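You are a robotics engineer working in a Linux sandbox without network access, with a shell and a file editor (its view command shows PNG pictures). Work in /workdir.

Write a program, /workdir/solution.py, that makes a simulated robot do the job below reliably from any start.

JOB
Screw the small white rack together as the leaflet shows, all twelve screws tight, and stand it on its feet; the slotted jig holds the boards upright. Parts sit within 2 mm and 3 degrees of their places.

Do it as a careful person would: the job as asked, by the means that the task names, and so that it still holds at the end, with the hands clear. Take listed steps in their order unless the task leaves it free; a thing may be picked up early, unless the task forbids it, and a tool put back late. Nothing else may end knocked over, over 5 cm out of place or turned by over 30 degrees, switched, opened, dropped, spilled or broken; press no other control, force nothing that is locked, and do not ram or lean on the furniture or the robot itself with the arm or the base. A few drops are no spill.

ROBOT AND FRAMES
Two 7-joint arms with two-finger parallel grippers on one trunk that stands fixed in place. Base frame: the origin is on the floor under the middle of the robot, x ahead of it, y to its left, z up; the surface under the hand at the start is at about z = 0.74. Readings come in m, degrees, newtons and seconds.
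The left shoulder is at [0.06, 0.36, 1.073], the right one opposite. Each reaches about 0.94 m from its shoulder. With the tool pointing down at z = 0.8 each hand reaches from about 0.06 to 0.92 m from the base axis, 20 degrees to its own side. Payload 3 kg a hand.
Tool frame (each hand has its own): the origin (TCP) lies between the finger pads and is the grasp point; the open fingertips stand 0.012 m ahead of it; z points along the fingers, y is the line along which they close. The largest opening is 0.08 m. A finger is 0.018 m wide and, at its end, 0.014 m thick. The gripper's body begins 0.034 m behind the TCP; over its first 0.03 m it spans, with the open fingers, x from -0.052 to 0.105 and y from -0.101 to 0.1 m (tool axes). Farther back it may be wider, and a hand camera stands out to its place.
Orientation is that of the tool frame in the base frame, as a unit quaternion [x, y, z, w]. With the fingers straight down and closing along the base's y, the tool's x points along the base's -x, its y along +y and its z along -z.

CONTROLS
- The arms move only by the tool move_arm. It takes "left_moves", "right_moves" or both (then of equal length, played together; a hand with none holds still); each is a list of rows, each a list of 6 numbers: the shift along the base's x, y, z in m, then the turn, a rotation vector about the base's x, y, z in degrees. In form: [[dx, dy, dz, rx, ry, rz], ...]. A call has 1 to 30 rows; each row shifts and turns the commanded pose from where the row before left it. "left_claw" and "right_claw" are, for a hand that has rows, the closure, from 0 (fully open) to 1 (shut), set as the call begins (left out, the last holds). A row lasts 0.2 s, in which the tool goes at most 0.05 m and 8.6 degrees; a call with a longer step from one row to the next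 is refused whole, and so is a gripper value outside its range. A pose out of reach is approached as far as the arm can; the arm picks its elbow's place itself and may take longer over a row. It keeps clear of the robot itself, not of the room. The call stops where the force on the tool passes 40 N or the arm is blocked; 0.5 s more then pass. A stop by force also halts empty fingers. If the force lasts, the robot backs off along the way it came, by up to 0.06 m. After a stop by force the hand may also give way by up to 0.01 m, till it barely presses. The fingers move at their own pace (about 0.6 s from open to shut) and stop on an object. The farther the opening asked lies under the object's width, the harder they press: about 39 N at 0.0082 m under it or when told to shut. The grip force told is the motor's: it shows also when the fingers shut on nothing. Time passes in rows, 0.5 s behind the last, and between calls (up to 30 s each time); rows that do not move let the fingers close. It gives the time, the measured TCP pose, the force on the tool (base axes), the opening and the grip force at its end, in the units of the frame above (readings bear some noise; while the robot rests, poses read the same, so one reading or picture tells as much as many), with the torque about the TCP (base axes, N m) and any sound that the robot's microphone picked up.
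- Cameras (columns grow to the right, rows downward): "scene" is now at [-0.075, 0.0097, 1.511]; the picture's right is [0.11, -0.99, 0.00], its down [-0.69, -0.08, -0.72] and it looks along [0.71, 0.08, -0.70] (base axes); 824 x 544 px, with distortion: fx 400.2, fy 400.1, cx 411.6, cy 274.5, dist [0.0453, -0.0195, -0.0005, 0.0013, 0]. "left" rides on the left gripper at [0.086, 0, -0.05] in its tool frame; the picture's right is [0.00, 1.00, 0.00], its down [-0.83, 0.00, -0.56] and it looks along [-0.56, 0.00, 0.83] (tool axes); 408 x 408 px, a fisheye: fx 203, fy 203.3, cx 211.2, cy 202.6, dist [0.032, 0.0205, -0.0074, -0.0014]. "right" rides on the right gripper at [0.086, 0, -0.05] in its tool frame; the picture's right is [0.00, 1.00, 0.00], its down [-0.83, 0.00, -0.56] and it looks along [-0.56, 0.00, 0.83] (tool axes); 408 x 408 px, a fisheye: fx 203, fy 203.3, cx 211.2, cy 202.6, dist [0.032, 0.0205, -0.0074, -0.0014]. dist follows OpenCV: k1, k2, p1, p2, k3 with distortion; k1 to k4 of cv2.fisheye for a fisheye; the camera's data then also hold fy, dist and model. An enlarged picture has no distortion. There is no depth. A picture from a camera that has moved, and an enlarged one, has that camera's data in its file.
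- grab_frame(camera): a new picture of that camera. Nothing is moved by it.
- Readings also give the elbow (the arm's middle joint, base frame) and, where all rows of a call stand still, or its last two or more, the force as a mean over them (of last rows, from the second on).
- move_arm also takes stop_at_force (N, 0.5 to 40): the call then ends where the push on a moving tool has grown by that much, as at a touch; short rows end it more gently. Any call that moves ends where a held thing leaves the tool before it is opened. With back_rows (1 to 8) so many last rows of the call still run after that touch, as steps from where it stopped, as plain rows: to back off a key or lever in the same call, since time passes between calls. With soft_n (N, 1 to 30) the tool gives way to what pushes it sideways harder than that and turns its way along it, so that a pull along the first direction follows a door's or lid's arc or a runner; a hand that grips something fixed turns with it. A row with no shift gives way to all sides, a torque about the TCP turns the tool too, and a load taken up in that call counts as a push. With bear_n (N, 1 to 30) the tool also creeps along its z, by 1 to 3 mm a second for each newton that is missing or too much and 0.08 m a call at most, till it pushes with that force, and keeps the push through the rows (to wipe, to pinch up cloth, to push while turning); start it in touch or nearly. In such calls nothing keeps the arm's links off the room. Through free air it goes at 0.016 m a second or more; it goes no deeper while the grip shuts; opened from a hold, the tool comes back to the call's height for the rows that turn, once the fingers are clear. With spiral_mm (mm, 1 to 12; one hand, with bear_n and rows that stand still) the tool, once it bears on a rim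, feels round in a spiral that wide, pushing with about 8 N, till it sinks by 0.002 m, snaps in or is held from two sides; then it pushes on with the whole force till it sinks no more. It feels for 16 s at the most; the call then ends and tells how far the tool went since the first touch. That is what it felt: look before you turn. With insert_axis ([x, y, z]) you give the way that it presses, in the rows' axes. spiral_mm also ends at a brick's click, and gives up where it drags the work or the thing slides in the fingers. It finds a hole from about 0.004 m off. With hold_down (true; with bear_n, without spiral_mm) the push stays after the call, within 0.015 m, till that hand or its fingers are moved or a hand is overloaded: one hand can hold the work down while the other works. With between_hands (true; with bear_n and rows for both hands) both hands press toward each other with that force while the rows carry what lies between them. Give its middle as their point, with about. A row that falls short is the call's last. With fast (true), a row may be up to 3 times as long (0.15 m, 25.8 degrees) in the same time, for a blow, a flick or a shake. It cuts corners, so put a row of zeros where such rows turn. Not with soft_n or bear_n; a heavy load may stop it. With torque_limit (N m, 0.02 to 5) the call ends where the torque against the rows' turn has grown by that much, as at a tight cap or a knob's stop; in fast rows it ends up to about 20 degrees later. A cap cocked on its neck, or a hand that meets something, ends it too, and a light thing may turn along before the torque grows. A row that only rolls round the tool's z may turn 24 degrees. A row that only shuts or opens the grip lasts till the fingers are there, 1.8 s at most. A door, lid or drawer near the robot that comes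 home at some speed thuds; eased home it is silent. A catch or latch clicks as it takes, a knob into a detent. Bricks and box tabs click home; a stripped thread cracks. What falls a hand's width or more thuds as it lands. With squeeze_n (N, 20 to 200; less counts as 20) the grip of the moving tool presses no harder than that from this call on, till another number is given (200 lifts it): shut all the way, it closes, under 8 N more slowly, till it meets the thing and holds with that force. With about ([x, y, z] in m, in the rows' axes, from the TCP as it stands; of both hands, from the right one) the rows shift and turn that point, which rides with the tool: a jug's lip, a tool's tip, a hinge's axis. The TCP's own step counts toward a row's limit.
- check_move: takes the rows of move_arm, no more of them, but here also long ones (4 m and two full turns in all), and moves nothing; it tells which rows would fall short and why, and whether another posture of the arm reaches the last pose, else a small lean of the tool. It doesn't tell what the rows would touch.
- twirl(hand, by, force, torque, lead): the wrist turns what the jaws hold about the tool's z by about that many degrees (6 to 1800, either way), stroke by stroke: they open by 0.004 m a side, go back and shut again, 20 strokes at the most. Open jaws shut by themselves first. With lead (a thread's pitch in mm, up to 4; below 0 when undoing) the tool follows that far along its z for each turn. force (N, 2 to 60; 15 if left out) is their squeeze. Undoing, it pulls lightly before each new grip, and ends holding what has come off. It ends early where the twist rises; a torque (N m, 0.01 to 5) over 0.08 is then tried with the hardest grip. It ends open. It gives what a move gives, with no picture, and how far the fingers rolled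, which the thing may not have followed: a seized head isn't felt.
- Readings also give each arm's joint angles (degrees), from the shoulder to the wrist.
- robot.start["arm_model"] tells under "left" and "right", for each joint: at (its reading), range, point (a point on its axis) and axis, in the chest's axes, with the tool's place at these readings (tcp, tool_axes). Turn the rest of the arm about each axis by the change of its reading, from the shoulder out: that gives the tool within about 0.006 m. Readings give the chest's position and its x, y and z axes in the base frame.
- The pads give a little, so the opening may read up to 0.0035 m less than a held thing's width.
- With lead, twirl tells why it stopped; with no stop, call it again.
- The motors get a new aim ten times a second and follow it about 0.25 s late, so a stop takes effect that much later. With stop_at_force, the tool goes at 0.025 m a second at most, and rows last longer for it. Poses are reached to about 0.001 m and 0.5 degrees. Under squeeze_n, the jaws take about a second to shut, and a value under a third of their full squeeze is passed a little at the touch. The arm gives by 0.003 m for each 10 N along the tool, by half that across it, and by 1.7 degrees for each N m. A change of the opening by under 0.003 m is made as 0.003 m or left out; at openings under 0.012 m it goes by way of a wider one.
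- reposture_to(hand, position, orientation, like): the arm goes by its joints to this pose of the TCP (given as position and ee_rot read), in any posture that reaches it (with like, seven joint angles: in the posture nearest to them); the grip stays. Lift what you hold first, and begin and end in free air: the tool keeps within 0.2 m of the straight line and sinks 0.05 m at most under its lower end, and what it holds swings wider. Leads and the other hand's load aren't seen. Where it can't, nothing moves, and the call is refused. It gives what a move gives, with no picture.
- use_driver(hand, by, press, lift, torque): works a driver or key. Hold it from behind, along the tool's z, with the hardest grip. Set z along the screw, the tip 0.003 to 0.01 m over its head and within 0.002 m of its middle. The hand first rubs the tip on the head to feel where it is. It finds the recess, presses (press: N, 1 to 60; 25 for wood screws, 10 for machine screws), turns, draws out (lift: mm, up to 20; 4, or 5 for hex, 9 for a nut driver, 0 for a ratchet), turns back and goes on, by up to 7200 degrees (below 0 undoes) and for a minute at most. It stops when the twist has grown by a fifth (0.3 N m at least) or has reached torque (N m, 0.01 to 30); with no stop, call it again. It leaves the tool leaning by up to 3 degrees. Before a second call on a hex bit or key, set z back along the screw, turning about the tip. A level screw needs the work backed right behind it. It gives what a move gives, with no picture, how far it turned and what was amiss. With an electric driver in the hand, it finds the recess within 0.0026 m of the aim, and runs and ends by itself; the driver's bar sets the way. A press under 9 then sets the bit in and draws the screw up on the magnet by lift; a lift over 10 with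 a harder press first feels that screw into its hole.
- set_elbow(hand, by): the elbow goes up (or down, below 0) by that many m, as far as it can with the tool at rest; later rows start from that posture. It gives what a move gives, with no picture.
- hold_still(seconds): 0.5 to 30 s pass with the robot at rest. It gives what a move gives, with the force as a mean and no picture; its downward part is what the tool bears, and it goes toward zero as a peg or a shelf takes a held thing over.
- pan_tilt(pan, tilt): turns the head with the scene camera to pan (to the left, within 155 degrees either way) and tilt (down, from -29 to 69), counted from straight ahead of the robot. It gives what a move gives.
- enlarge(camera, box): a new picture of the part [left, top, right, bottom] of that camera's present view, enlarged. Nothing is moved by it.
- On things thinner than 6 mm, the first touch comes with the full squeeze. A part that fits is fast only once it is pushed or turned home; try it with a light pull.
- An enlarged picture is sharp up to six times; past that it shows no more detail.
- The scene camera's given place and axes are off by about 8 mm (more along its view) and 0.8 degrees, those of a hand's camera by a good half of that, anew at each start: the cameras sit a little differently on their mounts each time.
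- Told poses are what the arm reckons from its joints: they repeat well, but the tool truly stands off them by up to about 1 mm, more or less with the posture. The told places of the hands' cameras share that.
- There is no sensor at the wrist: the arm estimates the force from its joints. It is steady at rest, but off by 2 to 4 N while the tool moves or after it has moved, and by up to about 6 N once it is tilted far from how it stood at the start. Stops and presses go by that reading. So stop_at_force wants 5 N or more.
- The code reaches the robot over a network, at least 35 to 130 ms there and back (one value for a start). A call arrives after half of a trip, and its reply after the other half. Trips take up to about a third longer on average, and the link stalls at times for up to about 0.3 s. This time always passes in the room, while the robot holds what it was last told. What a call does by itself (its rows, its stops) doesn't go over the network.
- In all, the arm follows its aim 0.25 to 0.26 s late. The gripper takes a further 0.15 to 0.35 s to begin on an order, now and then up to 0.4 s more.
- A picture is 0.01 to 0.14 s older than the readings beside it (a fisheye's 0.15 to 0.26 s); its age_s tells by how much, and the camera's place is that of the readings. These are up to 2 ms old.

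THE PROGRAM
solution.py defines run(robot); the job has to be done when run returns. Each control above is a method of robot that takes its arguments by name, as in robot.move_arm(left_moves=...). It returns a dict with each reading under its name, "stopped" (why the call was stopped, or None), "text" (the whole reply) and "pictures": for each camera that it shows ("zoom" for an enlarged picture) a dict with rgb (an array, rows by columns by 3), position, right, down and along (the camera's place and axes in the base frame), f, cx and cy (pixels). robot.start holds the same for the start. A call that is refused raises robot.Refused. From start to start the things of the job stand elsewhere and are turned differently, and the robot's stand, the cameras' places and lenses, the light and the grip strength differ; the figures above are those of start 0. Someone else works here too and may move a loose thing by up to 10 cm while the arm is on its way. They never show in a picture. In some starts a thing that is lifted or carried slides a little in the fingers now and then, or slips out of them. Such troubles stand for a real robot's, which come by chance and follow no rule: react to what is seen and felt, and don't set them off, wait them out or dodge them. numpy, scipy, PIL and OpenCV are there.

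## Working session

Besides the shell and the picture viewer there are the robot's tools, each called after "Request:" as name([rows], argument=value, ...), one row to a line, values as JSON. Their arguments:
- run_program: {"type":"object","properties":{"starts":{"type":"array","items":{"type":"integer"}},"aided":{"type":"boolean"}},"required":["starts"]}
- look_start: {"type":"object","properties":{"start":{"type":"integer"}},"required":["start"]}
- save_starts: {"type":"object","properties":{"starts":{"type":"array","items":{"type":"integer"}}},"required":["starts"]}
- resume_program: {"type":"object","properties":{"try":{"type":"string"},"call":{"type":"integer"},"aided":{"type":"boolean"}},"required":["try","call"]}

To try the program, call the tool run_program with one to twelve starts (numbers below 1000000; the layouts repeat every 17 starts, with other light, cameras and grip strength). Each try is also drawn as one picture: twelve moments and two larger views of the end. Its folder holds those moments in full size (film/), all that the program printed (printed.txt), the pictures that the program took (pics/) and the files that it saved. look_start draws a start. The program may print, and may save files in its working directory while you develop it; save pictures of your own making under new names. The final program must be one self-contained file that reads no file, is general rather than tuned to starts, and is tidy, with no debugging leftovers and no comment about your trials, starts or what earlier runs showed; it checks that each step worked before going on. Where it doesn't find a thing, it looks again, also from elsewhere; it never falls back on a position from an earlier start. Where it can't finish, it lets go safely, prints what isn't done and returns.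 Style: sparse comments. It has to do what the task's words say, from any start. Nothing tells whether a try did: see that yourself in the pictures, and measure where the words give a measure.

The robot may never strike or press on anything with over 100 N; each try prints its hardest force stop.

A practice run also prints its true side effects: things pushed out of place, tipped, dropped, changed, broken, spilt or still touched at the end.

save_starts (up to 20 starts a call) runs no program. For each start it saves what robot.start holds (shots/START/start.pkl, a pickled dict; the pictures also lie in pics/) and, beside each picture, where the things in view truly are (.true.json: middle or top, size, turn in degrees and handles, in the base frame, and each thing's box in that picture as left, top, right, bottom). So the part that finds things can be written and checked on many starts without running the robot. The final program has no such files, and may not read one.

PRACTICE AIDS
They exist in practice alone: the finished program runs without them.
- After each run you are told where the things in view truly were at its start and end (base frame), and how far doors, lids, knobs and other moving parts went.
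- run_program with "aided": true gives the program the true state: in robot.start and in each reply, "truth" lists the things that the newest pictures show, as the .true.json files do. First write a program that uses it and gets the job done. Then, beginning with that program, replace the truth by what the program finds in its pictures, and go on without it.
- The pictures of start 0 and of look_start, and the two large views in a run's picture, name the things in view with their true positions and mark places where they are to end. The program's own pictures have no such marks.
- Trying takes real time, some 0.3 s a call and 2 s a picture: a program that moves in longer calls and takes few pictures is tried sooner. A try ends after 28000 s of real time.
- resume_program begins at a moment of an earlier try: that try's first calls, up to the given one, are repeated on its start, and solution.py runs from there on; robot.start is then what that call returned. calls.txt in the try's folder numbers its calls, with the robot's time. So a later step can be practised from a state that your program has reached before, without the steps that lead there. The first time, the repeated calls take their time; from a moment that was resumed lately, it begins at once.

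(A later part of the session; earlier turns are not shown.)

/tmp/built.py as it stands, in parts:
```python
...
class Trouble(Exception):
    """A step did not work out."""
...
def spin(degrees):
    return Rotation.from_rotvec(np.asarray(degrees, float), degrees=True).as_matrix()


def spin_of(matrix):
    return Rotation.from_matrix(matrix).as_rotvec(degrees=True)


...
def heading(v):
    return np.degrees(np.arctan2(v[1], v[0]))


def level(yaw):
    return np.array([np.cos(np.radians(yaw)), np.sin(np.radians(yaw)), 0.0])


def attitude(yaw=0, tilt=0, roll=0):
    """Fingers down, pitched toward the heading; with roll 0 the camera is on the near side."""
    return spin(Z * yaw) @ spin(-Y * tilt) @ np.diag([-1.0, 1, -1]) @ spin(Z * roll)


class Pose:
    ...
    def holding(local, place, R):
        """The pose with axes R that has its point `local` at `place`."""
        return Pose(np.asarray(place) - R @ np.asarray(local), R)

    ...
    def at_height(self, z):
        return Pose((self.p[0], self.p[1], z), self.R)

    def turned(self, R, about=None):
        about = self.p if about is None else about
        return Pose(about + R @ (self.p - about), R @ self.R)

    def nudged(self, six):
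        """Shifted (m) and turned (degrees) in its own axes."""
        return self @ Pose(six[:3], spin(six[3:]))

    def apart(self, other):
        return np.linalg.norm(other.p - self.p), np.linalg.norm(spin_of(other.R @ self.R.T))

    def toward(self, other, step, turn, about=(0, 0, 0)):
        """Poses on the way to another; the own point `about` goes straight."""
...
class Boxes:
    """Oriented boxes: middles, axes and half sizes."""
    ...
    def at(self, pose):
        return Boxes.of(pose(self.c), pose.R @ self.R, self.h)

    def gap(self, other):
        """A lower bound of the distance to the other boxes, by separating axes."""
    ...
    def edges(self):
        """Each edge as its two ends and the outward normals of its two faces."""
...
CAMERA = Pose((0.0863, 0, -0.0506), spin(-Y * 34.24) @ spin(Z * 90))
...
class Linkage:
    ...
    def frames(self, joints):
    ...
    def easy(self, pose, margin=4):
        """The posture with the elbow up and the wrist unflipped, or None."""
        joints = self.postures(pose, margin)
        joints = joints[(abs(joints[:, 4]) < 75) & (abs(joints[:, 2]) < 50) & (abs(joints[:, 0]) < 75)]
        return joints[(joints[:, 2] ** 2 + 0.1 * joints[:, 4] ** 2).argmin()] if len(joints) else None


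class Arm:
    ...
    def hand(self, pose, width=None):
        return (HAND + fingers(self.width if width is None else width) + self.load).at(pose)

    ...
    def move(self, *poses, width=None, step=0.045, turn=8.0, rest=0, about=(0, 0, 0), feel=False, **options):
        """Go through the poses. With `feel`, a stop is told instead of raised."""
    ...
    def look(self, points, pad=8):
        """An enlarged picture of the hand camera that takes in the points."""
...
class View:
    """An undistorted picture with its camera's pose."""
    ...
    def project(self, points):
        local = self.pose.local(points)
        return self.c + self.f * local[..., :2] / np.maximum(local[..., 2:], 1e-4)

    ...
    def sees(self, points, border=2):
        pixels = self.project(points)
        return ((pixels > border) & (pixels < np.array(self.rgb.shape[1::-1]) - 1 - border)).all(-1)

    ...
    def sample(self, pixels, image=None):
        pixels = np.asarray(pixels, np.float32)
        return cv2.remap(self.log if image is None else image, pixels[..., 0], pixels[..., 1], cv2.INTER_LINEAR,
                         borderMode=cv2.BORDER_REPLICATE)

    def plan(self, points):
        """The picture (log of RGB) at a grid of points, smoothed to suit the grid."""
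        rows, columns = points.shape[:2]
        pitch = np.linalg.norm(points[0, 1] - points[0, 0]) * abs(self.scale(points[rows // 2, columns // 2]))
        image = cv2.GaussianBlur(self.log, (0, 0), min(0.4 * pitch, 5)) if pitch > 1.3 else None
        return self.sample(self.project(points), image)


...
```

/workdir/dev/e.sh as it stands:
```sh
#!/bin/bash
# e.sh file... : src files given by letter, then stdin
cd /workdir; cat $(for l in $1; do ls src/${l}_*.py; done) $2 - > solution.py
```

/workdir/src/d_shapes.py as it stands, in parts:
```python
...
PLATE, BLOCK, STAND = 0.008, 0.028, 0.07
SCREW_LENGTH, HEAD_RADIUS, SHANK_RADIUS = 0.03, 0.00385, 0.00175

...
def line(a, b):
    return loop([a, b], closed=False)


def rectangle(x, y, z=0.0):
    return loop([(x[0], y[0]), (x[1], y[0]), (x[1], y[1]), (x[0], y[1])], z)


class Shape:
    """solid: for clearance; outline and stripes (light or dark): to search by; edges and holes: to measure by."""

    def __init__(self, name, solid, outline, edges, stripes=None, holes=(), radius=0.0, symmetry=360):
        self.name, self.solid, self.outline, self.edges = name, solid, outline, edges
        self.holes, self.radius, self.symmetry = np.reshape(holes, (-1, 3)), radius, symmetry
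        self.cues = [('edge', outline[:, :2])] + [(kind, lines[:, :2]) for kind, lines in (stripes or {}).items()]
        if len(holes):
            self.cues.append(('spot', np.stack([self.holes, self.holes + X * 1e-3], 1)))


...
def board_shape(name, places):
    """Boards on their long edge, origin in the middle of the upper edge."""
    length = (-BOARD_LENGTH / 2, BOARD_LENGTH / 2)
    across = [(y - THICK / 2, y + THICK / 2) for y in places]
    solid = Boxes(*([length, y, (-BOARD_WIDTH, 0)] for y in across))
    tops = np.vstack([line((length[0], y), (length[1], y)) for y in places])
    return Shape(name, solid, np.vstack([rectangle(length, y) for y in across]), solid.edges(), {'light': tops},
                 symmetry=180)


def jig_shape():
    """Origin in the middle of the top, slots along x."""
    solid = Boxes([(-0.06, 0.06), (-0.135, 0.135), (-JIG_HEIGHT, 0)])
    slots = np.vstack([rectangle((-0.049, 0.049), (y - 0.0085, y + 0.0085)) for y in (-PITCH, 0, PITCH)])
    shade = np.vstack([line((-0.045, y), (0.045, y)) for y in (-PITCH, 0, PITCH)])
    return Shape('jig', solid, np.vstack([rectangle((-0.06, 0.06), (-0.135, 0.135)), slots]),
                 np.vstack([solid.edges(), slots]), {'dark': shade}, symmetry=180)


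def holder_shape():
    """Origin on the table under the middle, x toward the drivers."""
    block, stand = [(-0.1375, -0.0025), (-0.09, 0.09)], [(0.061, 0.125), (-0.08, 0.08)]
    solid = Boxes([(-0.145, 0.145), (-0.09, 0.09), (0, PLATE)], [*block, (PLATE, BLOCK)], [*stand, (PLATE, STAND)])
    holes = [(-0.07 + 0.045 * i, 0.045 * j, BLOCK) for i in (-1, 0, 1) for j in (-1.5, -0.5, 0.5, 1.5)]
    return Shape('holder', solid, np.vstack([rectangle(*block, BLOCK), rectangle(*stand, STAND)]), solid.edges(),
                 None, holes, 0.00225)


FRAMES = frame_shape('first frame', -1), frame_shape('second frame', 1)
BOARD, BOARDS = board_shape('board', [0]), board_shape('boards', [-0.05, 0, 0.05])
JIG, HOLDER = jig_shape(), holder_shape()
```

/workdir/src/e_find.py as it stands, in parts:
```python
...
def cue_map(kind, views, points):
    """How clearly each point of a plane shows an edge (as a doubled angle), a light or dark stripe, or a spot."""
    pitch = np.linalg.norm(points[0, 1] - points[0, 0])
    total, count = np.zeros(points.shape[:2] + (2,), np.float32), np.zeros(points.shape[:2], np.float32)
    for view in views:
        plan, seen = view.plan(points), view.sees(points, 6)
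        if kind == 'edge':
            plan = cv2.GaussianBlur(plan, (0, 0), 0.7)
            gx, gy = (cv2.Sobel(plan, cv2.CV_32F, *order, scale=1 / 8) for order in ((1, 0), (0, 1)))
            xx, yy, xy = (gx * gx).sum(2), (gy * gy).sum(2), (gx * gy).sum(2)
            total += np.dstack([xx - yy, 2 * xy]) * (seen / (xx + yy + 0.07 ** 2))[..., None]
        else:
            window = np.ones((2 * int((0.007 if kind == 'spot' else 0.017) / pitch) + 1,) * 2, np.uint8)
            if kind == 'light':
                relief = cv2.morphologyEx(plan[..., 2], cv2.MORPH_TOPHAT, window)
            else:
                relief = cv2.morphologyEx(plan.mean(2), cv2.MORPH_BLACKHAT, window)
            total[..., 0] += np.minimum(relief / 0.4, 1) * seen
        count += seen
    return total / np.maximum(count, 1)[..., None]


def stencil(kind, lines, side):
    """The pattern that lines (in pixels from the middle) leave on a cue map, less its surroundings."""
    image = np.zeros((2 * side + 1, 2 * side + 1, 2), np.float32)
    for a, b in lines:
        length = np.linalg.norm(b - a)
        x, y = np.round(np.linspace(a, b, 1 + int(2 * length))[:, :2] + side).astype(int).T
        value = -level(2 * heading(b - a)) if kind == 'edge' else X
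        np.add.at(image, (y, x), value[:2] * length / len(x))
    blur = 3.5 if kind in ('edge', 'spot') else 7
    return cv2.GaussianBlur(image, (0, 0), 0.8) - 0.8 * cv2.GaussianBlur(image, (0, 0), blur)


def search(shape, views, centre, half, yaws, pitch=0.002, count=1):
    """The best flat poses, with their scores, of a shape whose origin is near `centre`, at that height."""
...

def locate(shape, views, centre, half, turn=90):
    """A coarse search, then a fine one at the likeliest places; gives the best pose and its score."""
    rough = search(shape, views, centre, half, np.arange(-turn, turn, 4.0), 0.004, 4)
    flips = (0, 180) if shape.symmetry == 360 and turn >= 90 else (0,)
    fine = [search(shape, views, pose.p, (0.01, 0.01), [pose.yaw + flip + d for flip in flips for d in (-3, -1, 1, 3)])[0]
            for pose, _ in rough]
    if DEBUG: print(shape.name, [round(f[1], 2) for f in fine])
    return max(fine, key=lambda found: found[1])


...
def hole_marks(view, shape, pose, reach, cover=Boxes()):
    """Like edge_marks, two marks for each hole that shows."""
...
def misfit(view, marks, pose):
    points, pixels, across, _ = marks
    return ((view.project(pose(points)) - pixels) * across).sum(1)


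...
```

View /tmp/a.png

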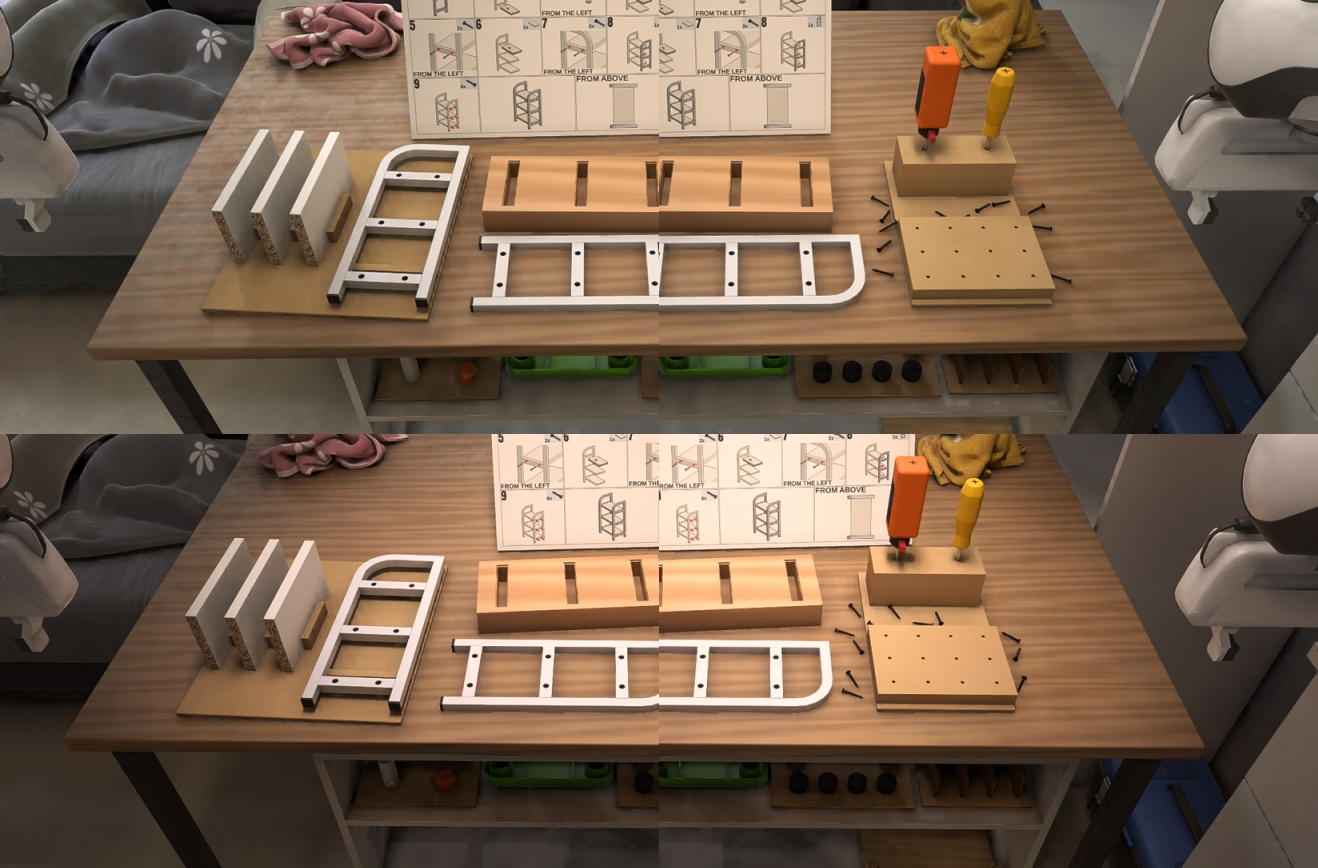

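```bash
cd /workdir && python - <<'E'
p='src/e_find.py'; s=open(p).read()
s=s.replace("    if DEBUG: print(shape.name, [round(f[1], 2) for f in fine])\n","")
s=s.replace('''def locate(shape, views, centre, half, turn=90):
    """A coarse search, then a fine one at the likeliest places; gives the best pose and its score."""
    rough = search(shape, views, centre, half, np.arange(-turn, turn, 4.0), 0.004, 4)
    flips = (0, 180) if shape.symmetry == 360 and turn >= 90 else (0,)
    fine = [search(shape, views, pose.p, (0.01, 0.01), [pose.yaw + flip + d for flip in flips for d in (-3, -1, 1, 3)])[0]
            for pose, _ in rough]
    return max(fine, key=lambda found: found[1])
''','''def locate(shape, views, centre, half, yaw=0, turn=90, count=3):
    """A coarse search, then a fine one at the likeliest places; gives poses and scores, the best first."""
    rough = search(shape, views, centre, half, yaw + np.arange(-turn, turn + 1, 4.0), 0.004, count)
    fine = [search(shape, views, pose.p, (0.01, 0.01), pose.yaw + np.array([-3, -1, 1, 3]))[0] for pose, _ in rough]
    return sorted(fine, key=lambda found: -found[1])


def identify_frame(views, pose):
    """Which frame has its holes at the pose, and its pose the right way round."""
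    def likeness(choice):
        rail = choice[0].cues[1][1]
        points = np.linspace(rail[:, 0], rail[:, 1], 200).reshape(-1, 3)
        points = choice[1](points[points[:, 0] > 0.14])
        tones = [view.sample(view.project(points[view.sees(points)])[None])[0, :, 2]
                 for view in views if view.sees(points).any()]
        return np.mean(np.concatenate(tones)) if tones else 0.0

    return max(itertools.product(FRAMES, (pose, pose.turned(spin(Z * 180)))), key=likeness)
''')
s=s.replace('''        else:
            window =''','''        elif kind == 'orange':
            total[..., 0] += np.clip((plan[..., 0] - plan[..., 1] - 0.45) / 0.15, 0, 1) * seen
        else:
            window =''')
s=s.replace("a light or dark stripe, or a spot.","a stripe, a spot or orange.")
s=s.replace('''    blur = 3.5 if kind in ('edge', 'spot') else 7
    return cv2.GaussianBlur(image, (0, 0), 0.8) - 0.8 * cv2.GaussianBlur(image, (0, 0), blur)''','''    blur = {'edge': 3.5, 'spot': 3.5, 'orange': 30}.get(kind, 7)
    return cv2.GaussianBlur(image, (0, 0), 0.8) - 0.8 * cv2.GaussianBlur(image, (0, 0), blur)''')
open(p,'w').write(s)
p='src/d_shapes.py'; s=open(p).read()
s=s.replace(", radius=0.0, symmetry=360):",", radius=0.0):").replace("self.holes, self.radius, self.symmetry = np.reshape(holes, (-1, 3)), radius, symmetry","self.holes, self.radius = np.reshape(holes, (-1, 3)), radius")
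s=s.replace(""", {'light': tops},
                 symmetry=180)""",", {'light': tops})").replace(", symmetry=180)",")")
s=s.replace("FRAMES = frame","""def driver_shape():
    \"\"\"The electric driver, origin at the tip of its bit, z toward the handle.\"\"\"
    body = Boxes([(-0.021, 0.021), (-0.021, 0.021), (0.112, 0.22)])
    solid = body + Boxes([(-0.028, 0.028), (-0.018, 0.018), (0.084, 0.112)], [(-0.006, 0.006), (-0.006, 0.006), (0, 0.084)])
    return Shape('driver', solid, rectangle((-0.021, 0.021), (-0.021, 0.021), 0.22), body.edges(),
                 {'orange': rectangle((-0.012, 0.012), (-0.012, 0.012), 0.22)})


FRAMES = frame""").replace("JIG, HOLDER = jig_shape(), holder_shape()","JIG, HOLDER, DRIVER = jig_shape(), holder_shape(), driver_shape()\nLADDER = Shape('frame', Boxes(), FRAMES[0].outline[abs(FRAMES[0].outline[:, :2, 0]).max(1) < 0.135], None,\n               {'light': np.vstack([line((-0.13, v), (0.13, v)) for v in (-0.0555, 0.0555)])}, FRAMES[0].holes)")
s=s.replace("                 None, holes, 0.00225)","                 {'orange': rectangle(DRIVER_HOLE[0] + around, DRIVER_HOLE[1] + around, 0.17)}, holes, 0.00225)")
s=s.replace("    return Shape('holder'","    around = np.array([-0.005, 0.005])\n    return Shape('holder'")
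s=s.replace("SCREW_LENGTH,","DRIVER_HOLE = np.array([0.093, 0.045, PLATE])\nHAND_DRIVER = Boxes([(0.075, 0.112), (-0.063, -0.027), (STAND, 0.2)])\nSCREW_LENGTH,",1)
open(p,'w').write(s)
E
cat > src/f_bench.py <<'EOF'


# ---------------------------------------------------------------- the bench

def viewpoint(target, yaw, tilt, ahead, distance):
    """The tool pose whose camera has the target `ahead` degrees before the tool's axis."""
    return Pose.holding(CAMERA.p + spin(-Y * ahead) @ Z * distance, target, attitude(yaw, tilt))


class Bench:
    """The robot, what is known of the things, and moves that keep clear of them."""

    def __init__(self, robot):
        self.robot, self.state = robot, robot.start
        self.lens = dict(robot.start['pictures'])
        self.left, self.right = Arm(self, 'left'), Arm(self, 'right')
        self.scene_fix = Pose()
        self.table, self.table_front = 0.74, 0.4
        self.things = {}

    def call(self, name, **arguments):
        try:
            reply = getattr(self.robot, name)(**arguments)
        except self.robot.Refused as refusal:
            raise Trouble(f'{name} was refused: {refusal}') from None
        if 'left_position' in reply:
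            self.state = reply
        return reply

    def enlarge(self, camera, pixels, pad):
        size = np.array(self.lens[camera]['rgb'].shape[1::-1], float)
        low, high = np.clip(pixels.min(0) - pad, 0, size), np.clip(pixels.max(0) + pad, 0, size)
        half = size / 2 * np.clip(((high - low) / size).max(), 1 / 6, 1)
        middle = np.clip((low + high) / 2, half, size - half)
        box = [int(round(v)) for v in (*(middle - half), *(middle + half))]
        return self.call('enlarge', camera=camera, box=box)['pictures']['zoom']

    def scene(self, points):
        lens = self.lens['scene']
        local = (np.reshape(points, (-1, 3)) - lens['position']) @ np.c_[lens['right'], lens['down'], lens['along']]
        view = View(self.enlarge('scene', np.array([lens['cx'], lens['cy']]) + lens['f'] * local[:, :2] / local[:, 2:], 8))
        view.pose = view.pose @ self.scene_fix
        return view

    def overview(self):
        return [self.scene([(x, y, self.table + 0.04) for x in (0.5, 1.0) for y in span])
                for span in ((-0.1, 0.68), (-0.6, 0.18))]

    def obstacles(self, without=()):
        boxes = Boxes([(self.table_front - 0.01, 1.5), (-0.9, 0.9), (self.table - 0.04, self.table)])
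        for name, (solid, pose) in self.things.items():
            if name not in without:
                boxes += solid.at(pose)
        return boxes

    def other(self, arm):
        return self.left if arm is self.right else self.right

    def room(self, arm, poses, boxes, width=None):
        """The least gap along the poses; -1 where the arm can't follow them."""
        least, last = 1.0, None
        for pose in poses:
            joints = arm.links.easy(pose)
            if joints is None or last is not None and abs(joints - last).max() > 45:
                return -1.0
            last = joints
            least = min(least, (arm.hand(pose, width) + arm.links.boxes(joints)).gap(boxes))
            if least < -0.005:
                break
        return least

    def route(self, arm, start, goal, width=None, margin=0.01, without=()):
        """Poses that lead up, across and down to the goal, as low as is clear; or None."""
        boxes = self.obstacles(without) + self.other(arm).body()
        ends = [arm.links.easy(pose, 0) for pose in (start, goal)]
        if ends[1] is None:
            return None
        halfway = arm.links.frames((ends[0] + ends[1]) / 2)[-1] if ends[0] is not None else None
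        for back, z in itertools.product((0, 0.08, 0.16), [0, *np.arange(self.table + 0.04, 1.25, 0.025)]):
            up, down = (pose.at_height(max(z, pose.p[2])) for pose in (start, goal))
            if z and z < min(start.p[2], goal.p[2]):
                continue
            way = [up, down]
            if back or halfway is not None and abs(ends[0] - ends[1])[6] > 100:
                R = halfway.R if halfway is not None else goal.R
                way.insert(1, Pose((up.p + down.p) / 2 - X * back, R))
            across = [pose for a, b in zip(way, way[1:]) for pose in a.toward(b, 0.025, 10)]
            if self.room(arm, [up] + across, boxes, width) >= margin:
                return [pose for pose, before in zip(way + [goal], [start] + way) if max(pose.apart(before)) > 1e-4]
        return None

    def travel(self, arm, goal, width=None, margin=0.01, without=(), **options):
        way = self.route(arm, arm.aim, goal, max(arm.width, width or 0), margin, without)
        if way is None:
            raise Trouble(f'no clear way for the {arm.side} hand')
        arm.move(*way, width=width, **options)

    def park(self, arm):
        place = Pose((0.42, 0.52 if arm is self.left else -0.44, 1.06), attitude())
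        if arm.aim.apart(place)[0] > 0.01:
            self.travel(arm, place)

    def survey(self, arm, target, points, stances, width=None):
        """Pictures of the points from those stances (yaw, tilt, ahead, distance, sideways) that can be reached."""
        views = []
        bearing = heading(target - arm.links.shoulder) / 2
        for yaw, tilt, ahead, distance, sideways in stances:
            for more in (0, 8, 16):
                pose = viewpoint(target, bearing + yaw, tilt + more, ahead, distance) + level(bearing + 90) * sideways
                way = self.route(arm, arm.aim, pose, max(arm.width, width or 0), 0.02)
                if way is not None:
                    arm.move(*way, width=width, rest=2)
                    views.append(arm.look(points))
                    break
        if not views:
            raise Trouble(f'the {arm.side} camera cannot get a view')
        return views

    def calibrate(self, arm, frame):
        """Find the hand camera's true mount from the holes of a frame; gives the frame's pose."""
        shape, corners = FRAMES[0], frame(1.25 * FRAMES[0].holes + [0, 0, 0])
        first = self.survey(arm, frame.p, frame.p + [(x, y, 0) for x in (-0.12, 0.12) for y in (-0.2, 0.2)],
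                            [(0, 10, 15, 0.28, 0)])
        frame = locate(LADDER, first, frame.p, (0.05, 0.05), frame.yaw, 12, 1)[0][0]
        corners = frame(shape.holes * [1.15, 1.5, 1])
        views = self.survey(arm, frame.p, corners, [
            (0, 10, 20, 0.22, 0), (50, 10, 28, 0.26, 0), (0, 15, 20, 0.24, -0.07), (-50, 10, 28, 0.26, 0),
            (0, 15, 20, 0.24, 0.07), (0, 38, 5, 0.22, 0), (0, -5, 45, 0.32, 0), (0, 25, -5, 0.32, 0)])
        seen = [(view, marks) for view in views if (marks := hole_marks(view, shape, frame, 0.018))]
        if len(seen) < 5:
            raise Trouble('too few views of the frame to calibrate on')
        units = np.array([1e-3] * 3 + [0.1] * 3)

        def errors(change):
            for view, _ in seen:
                view.pose = view.tool @ CAMERA.nudged(change[:6] * units)
            moved = frame.nudged(change[6:] * units)
            return np.r_[np.concatenate([misfit(view, marks, moved) for view, marks in seen]) * 1e3,
                         change[:6] * 0.01, change[9:11] * 0.05]

        fit = least_squares(errors, np.zeros(12), loss='soft_l1', f_scale=0.2)
        if np.percentile(abs(fit.fun), 85) > 0.4:
            raise Trouble('the views of the frame disagree')
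        arm.mount = CAMERA.nudged(fit.x[:6] * units)
        self.note(f'{arm.side} camera calibrated', fit.x.round(2), np.percentile(abs(fit.fun), [50, 85, 100]).round(2), len(seen))
        return frame.nudged(fit.x[6:] * units)

    def calibrate_scene(self, view, rough, frame):
        """Correct the scene camera's pose by a frame whose rough pose in the view and true pose are known."""
        marks = hole_marks(view, FRAMES[0], rough, 0.01)
        if marks is None or len(marks[0]) < 8:
            return
        told, units = view.pose, np.array([0.008] * 3 + [0.8] * 3)

        def errors(change):
            view.pose = told.nudged(change * units)
            return np.r_[misfit(view, marks, frame) / 3e-4, change]

        self.scene_fix = self.scene_fix.nudged(least_squares(errors, np.zeros(6), loss='soft_l1', f_scale=3).x * units)

    def note(self, *words):
        print(f'{self.state["t"]:6.1f}', *words, flush=True)
EOF
cat > dev/rec.py <<'EOF'

import pickle,time
np.set_printoptions(precision=4,suppress=True,linewidth=170)
class Recorder:
    """dev only: keeps pictures, with tags, and truth"""
    def __init__(s,robot): s.r=robot; s.start=robot.start; s.Refused=robot.Refused; s.log=[]; s.tag=''; s.truth=[]; s.n=0
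    def __getattr__(s,name):
        def f(**k):
            r=getattr(s.r,name)(**k); s.n+=1
            if 'truth' in r: s.truth=r['truth']
            if name=='enlarge': s.log.append((s.tag,k['camera'],s.n,r.get('truth')))
            return r
        return f
EOF
dev/e.sh "a b c d e f" dev/rec.py <<'EOF'
def run(robot):
    rec=Recorder(robot); b=Bench(rec); L,R=b.left,b.right; out={}
    b.things['all']=(Boxes([(.55,1.1),(-.5,.65),(.74,.85)],[(.78,1.1),(-.45,.3),(.74,.97)]),Pose())
    b.park(R); b.park(L)
    b.call('pan_tilt',pan=0,tilt=45); b.lens['scene']=b.call('grab_frame',camera='scene')['pictures']['scene']
    rec.tag='scene'; V=b.overview(); C=np.array([.75,.05,0])
    F=locate(LADDER,V,C+Z*.76,(.25,.5),count=5); print([(f.p[:2],round(f.yaw),round(s,2)) for f,s in F])
    A,B=sorted([F[0][0],next(f for f,s in F if f.apart(F[0][0])[0]>.13)],key=lambda f:f.p[1])
    H=locate(HOLDER,V,C+Z*.74,(.25,.6),turn=30); print([(f.p[:2],round(f.yaw),round(s,2)) for f,s in H]); H=H[0][0]
    b.things={'all':(Boxes([(.5,1.1),(-.6,.65),(.74,.78)],[(.55,1.1),(B.p[1]+.05,.7),(.74,.85)],[(H.p[0]+.04,1.1),(-.7,H.p[1]+.1),(.74,.97)]),Pose())}
    rec.tag='cal'; AL=b.calibrate(L,A); b.park(L); AR=b.calibrate(R,A); b.park(R); print(AL.p,AL.yaw,AR.p,AR.yaw)
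    b.calibrate_scene(b.scene(A(FRAMES[0].holes*1.5)),A,AL); print(b.scene_fix.p,spin_of(b.scene_fix.R))
    rec.tag='scene2'; V=b.overview()
    D=locate(BOARDS,V,C+Z*.843,(.25,.6))[0][0]; J=locate(JIG,V,C+Z*.78,(.25,.6))[0][0]; H=locate(HOLDER,V,C+Z*.74,(.25,.6),turn=30)[0][0]
    for P in(D,J,H): print(P.p,round(P.yaw,1))
    box=lambda c,hx,hy:[c+[x,y,0] for x in(-hx,hx) for y in(-hy,hy)]
    rec.tag='A'; b.survey(L,AL.p,box(AL.p,.1,.19),[(0,15,10,.28,0)])
    rec.tag='jig'; b.survey(L,J.p,box(J.p,.08,.15),[(0,25,5,.26,s) for s in(-.03,.08)])
    rec.tag='B'; b.survey(L,B.p,box(B.p,.19,.08),[(0,15,10,.3,0)])
    rec.tag='boards'; b.survey(L,D.p,box(D.p,.12,.1)+box(D.p-Z*.09,.12,.1),[(0,15,10,.25,s) for s in(-.1,0,.1)]); b.park(L)
    for s in(.12,0,-.12):
        rec.tag='holder'; b.survey(R,H.p+[0,s,0],box(H.p+[-.02,s*.5,0],.17,.12),[(0,15,-1,.31,0)])
        rec.tag='driver'; R.look(box(H.p+[.09,.044,.1],.03,.03)+box(H.p+[.09,.044,.23],.03,.03))
    pickle.dump(dict(log=rec.log,left=L.mount.__dict__,right=R.mount.__dict__,scene=b.scene_fix.__dict__,poses={k:v.__dict__ for k,v in dict(A=AL,B=B,D=D,J=J,H=H).items()}),open('log.pkl','wb'))
EOF
```

```text
(no output)
```

Request:
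run_program(starts=[18], aided=true)

```text
start 18: the program ran to its end; ended at 83 s after 71 calls; force stops 0; side effects: none; picture: runs/013_start18/film.png
truly, at the start (base frame, m): small ladder frame middle [0.645, 0.0, 0.747], turned -90.0 degrees; small shelf board middle [0.75, 0.464, 0.795], turned -4.0 degrees; small shelf board middle [0.746, 0.415, 0.795], turned -4.0 degrees; small shelf board middle [0.743, 0.365, 0.795], turned -4.0 degrees; small ladder frame middle [0.735, 0.258, 0.765], turned -4.0 degrees; black screw middle [0.646, -0.18, 0.743], turned 124.0 degrees; slotted jig middle [0.787, 0.015, 0.76], turned -91.0 degrees; shelf board insert middle [0.741, 0.34, 0.755], turned -94.0 degrees; screw holder middle [0.73, -0.3, 0.775], turned -90.0 degrees; cross screwdriver middle [0.824, -0.345, 0.843], turned -90.0 degrees; electric cross screwdriver middle [0.822, -0.256, 0.901], turned -90.0 degrees; way bar (green end pushed in: it drives in; red: o middle [0.817, -0.256, 0.85], slid to 0.005 (shut -0.005, open 0.005); electric cross screwdriver shaft middle [0.823, -0.255, 0.797], turned to -0.1 degrees (shut 0.0, open 360.0)
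truly, at the end (base frame, m): small ladder frame middle [0.645, 0.0, 0.747], turned -90.0 degrees; small shelf board middle [0.75, 0.464, 0.795], turned -4.0 degrees; small shelf board middle [0.746, 0.415, 0.795], turned -4.0 degrees; small shelf board middle [0.743, 0.365, 0.795], turned -4.0 degrees; small ladder frame middle [0.735, 0.258, 0.765], turned -4.0 degrees; black screw middle [0.646, -0.18, 0.743], turned 124.0 degrees; black screw middle [0.73, -0.198, 0.746], turned 111.0 degrees; black screw middle [0.74, -0.306, 0.751], turned -110.0 degrees; black screw middle [0.757, -0.199, 0.743], turned 30.0 degrees; black screw middle [0.773, -0.368, 0.751], turned 7.0 degrees; black screw middle [0.786, -0.195, 0.743], turned -68.0 degrees; black screw middle [0.697, -0.19, 0.743], turned -104.0 degrees; black screw middle [0.766, -0.416, 0.743], turned 179.0 degrees; black screw middle [0.633, -0.413, 0.743], turned 119.0 degrees; black screw middle [0.747, -0.278, 0.751], turned -20.0 degrees; black screw middle [0.73, -0.414, 0.743], turned 14.0 degrees
truly, parts that move: way bar (green end pushed in: it drives in; red: o slides from -5 (shut) to 5 (open) mm: 5 at the start, 5 to 5 on the way, 5 at the end; electric cross screwdriver shaft turns from 0 (shut) to 360 (open) degrees: -0.1 at the start, -0.1 to -0.1 on the way, -0.1 at the end; desk fan speed dial turns from 0 (shut) to 120 (open) degrees: 0 at the start, 0 to 0 on the way, 0 at the end
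[(array([0.698, 0.272]), -3, 0.53), (array([0.616, 0.034]), 91, 0.44), (array([0.796, 0.264]), -5, 0.41), (array([0.6  , 0.276]), -3, 0.39), (array([0.614, 0.132]), 91, 0.36)]
[(array([ 0.708, -0.274]), 1, 0.43), (array([ 0.634, -0.272]), 1, 0.36), (array([ 0.776, -0.28 ]), -17, 0.34)]
  28.1 left camera calibrated [-2.85  0.48  8.34  0.19  0.11  0.89 -3.73 -7.83 -8.    2.11 -0.14 -0.63] [0.05 0.11 0.23] 8
  52.2 right camera calibrated [ 4.74 -1.5   2.54 -3.47  4.07  1.58 10.35 -3.69 -5.76  0.87  1.1  -0.74] [0.09 0.18 0.65] 8
[0.6438 0.0203 0.752 ] 89.93686239036234 [0.6437 0.0204 0.7542] 89.92572312003963
[ 0.0029 -0.0057 -0.0137] [0.5398 0.6368 0.516 ]
[0.744 0.414 0.843] -5.0
[0.784 0.016 0.78 ] -1.0
[ 0.726 -0.298  0.74 ] 1.0
```

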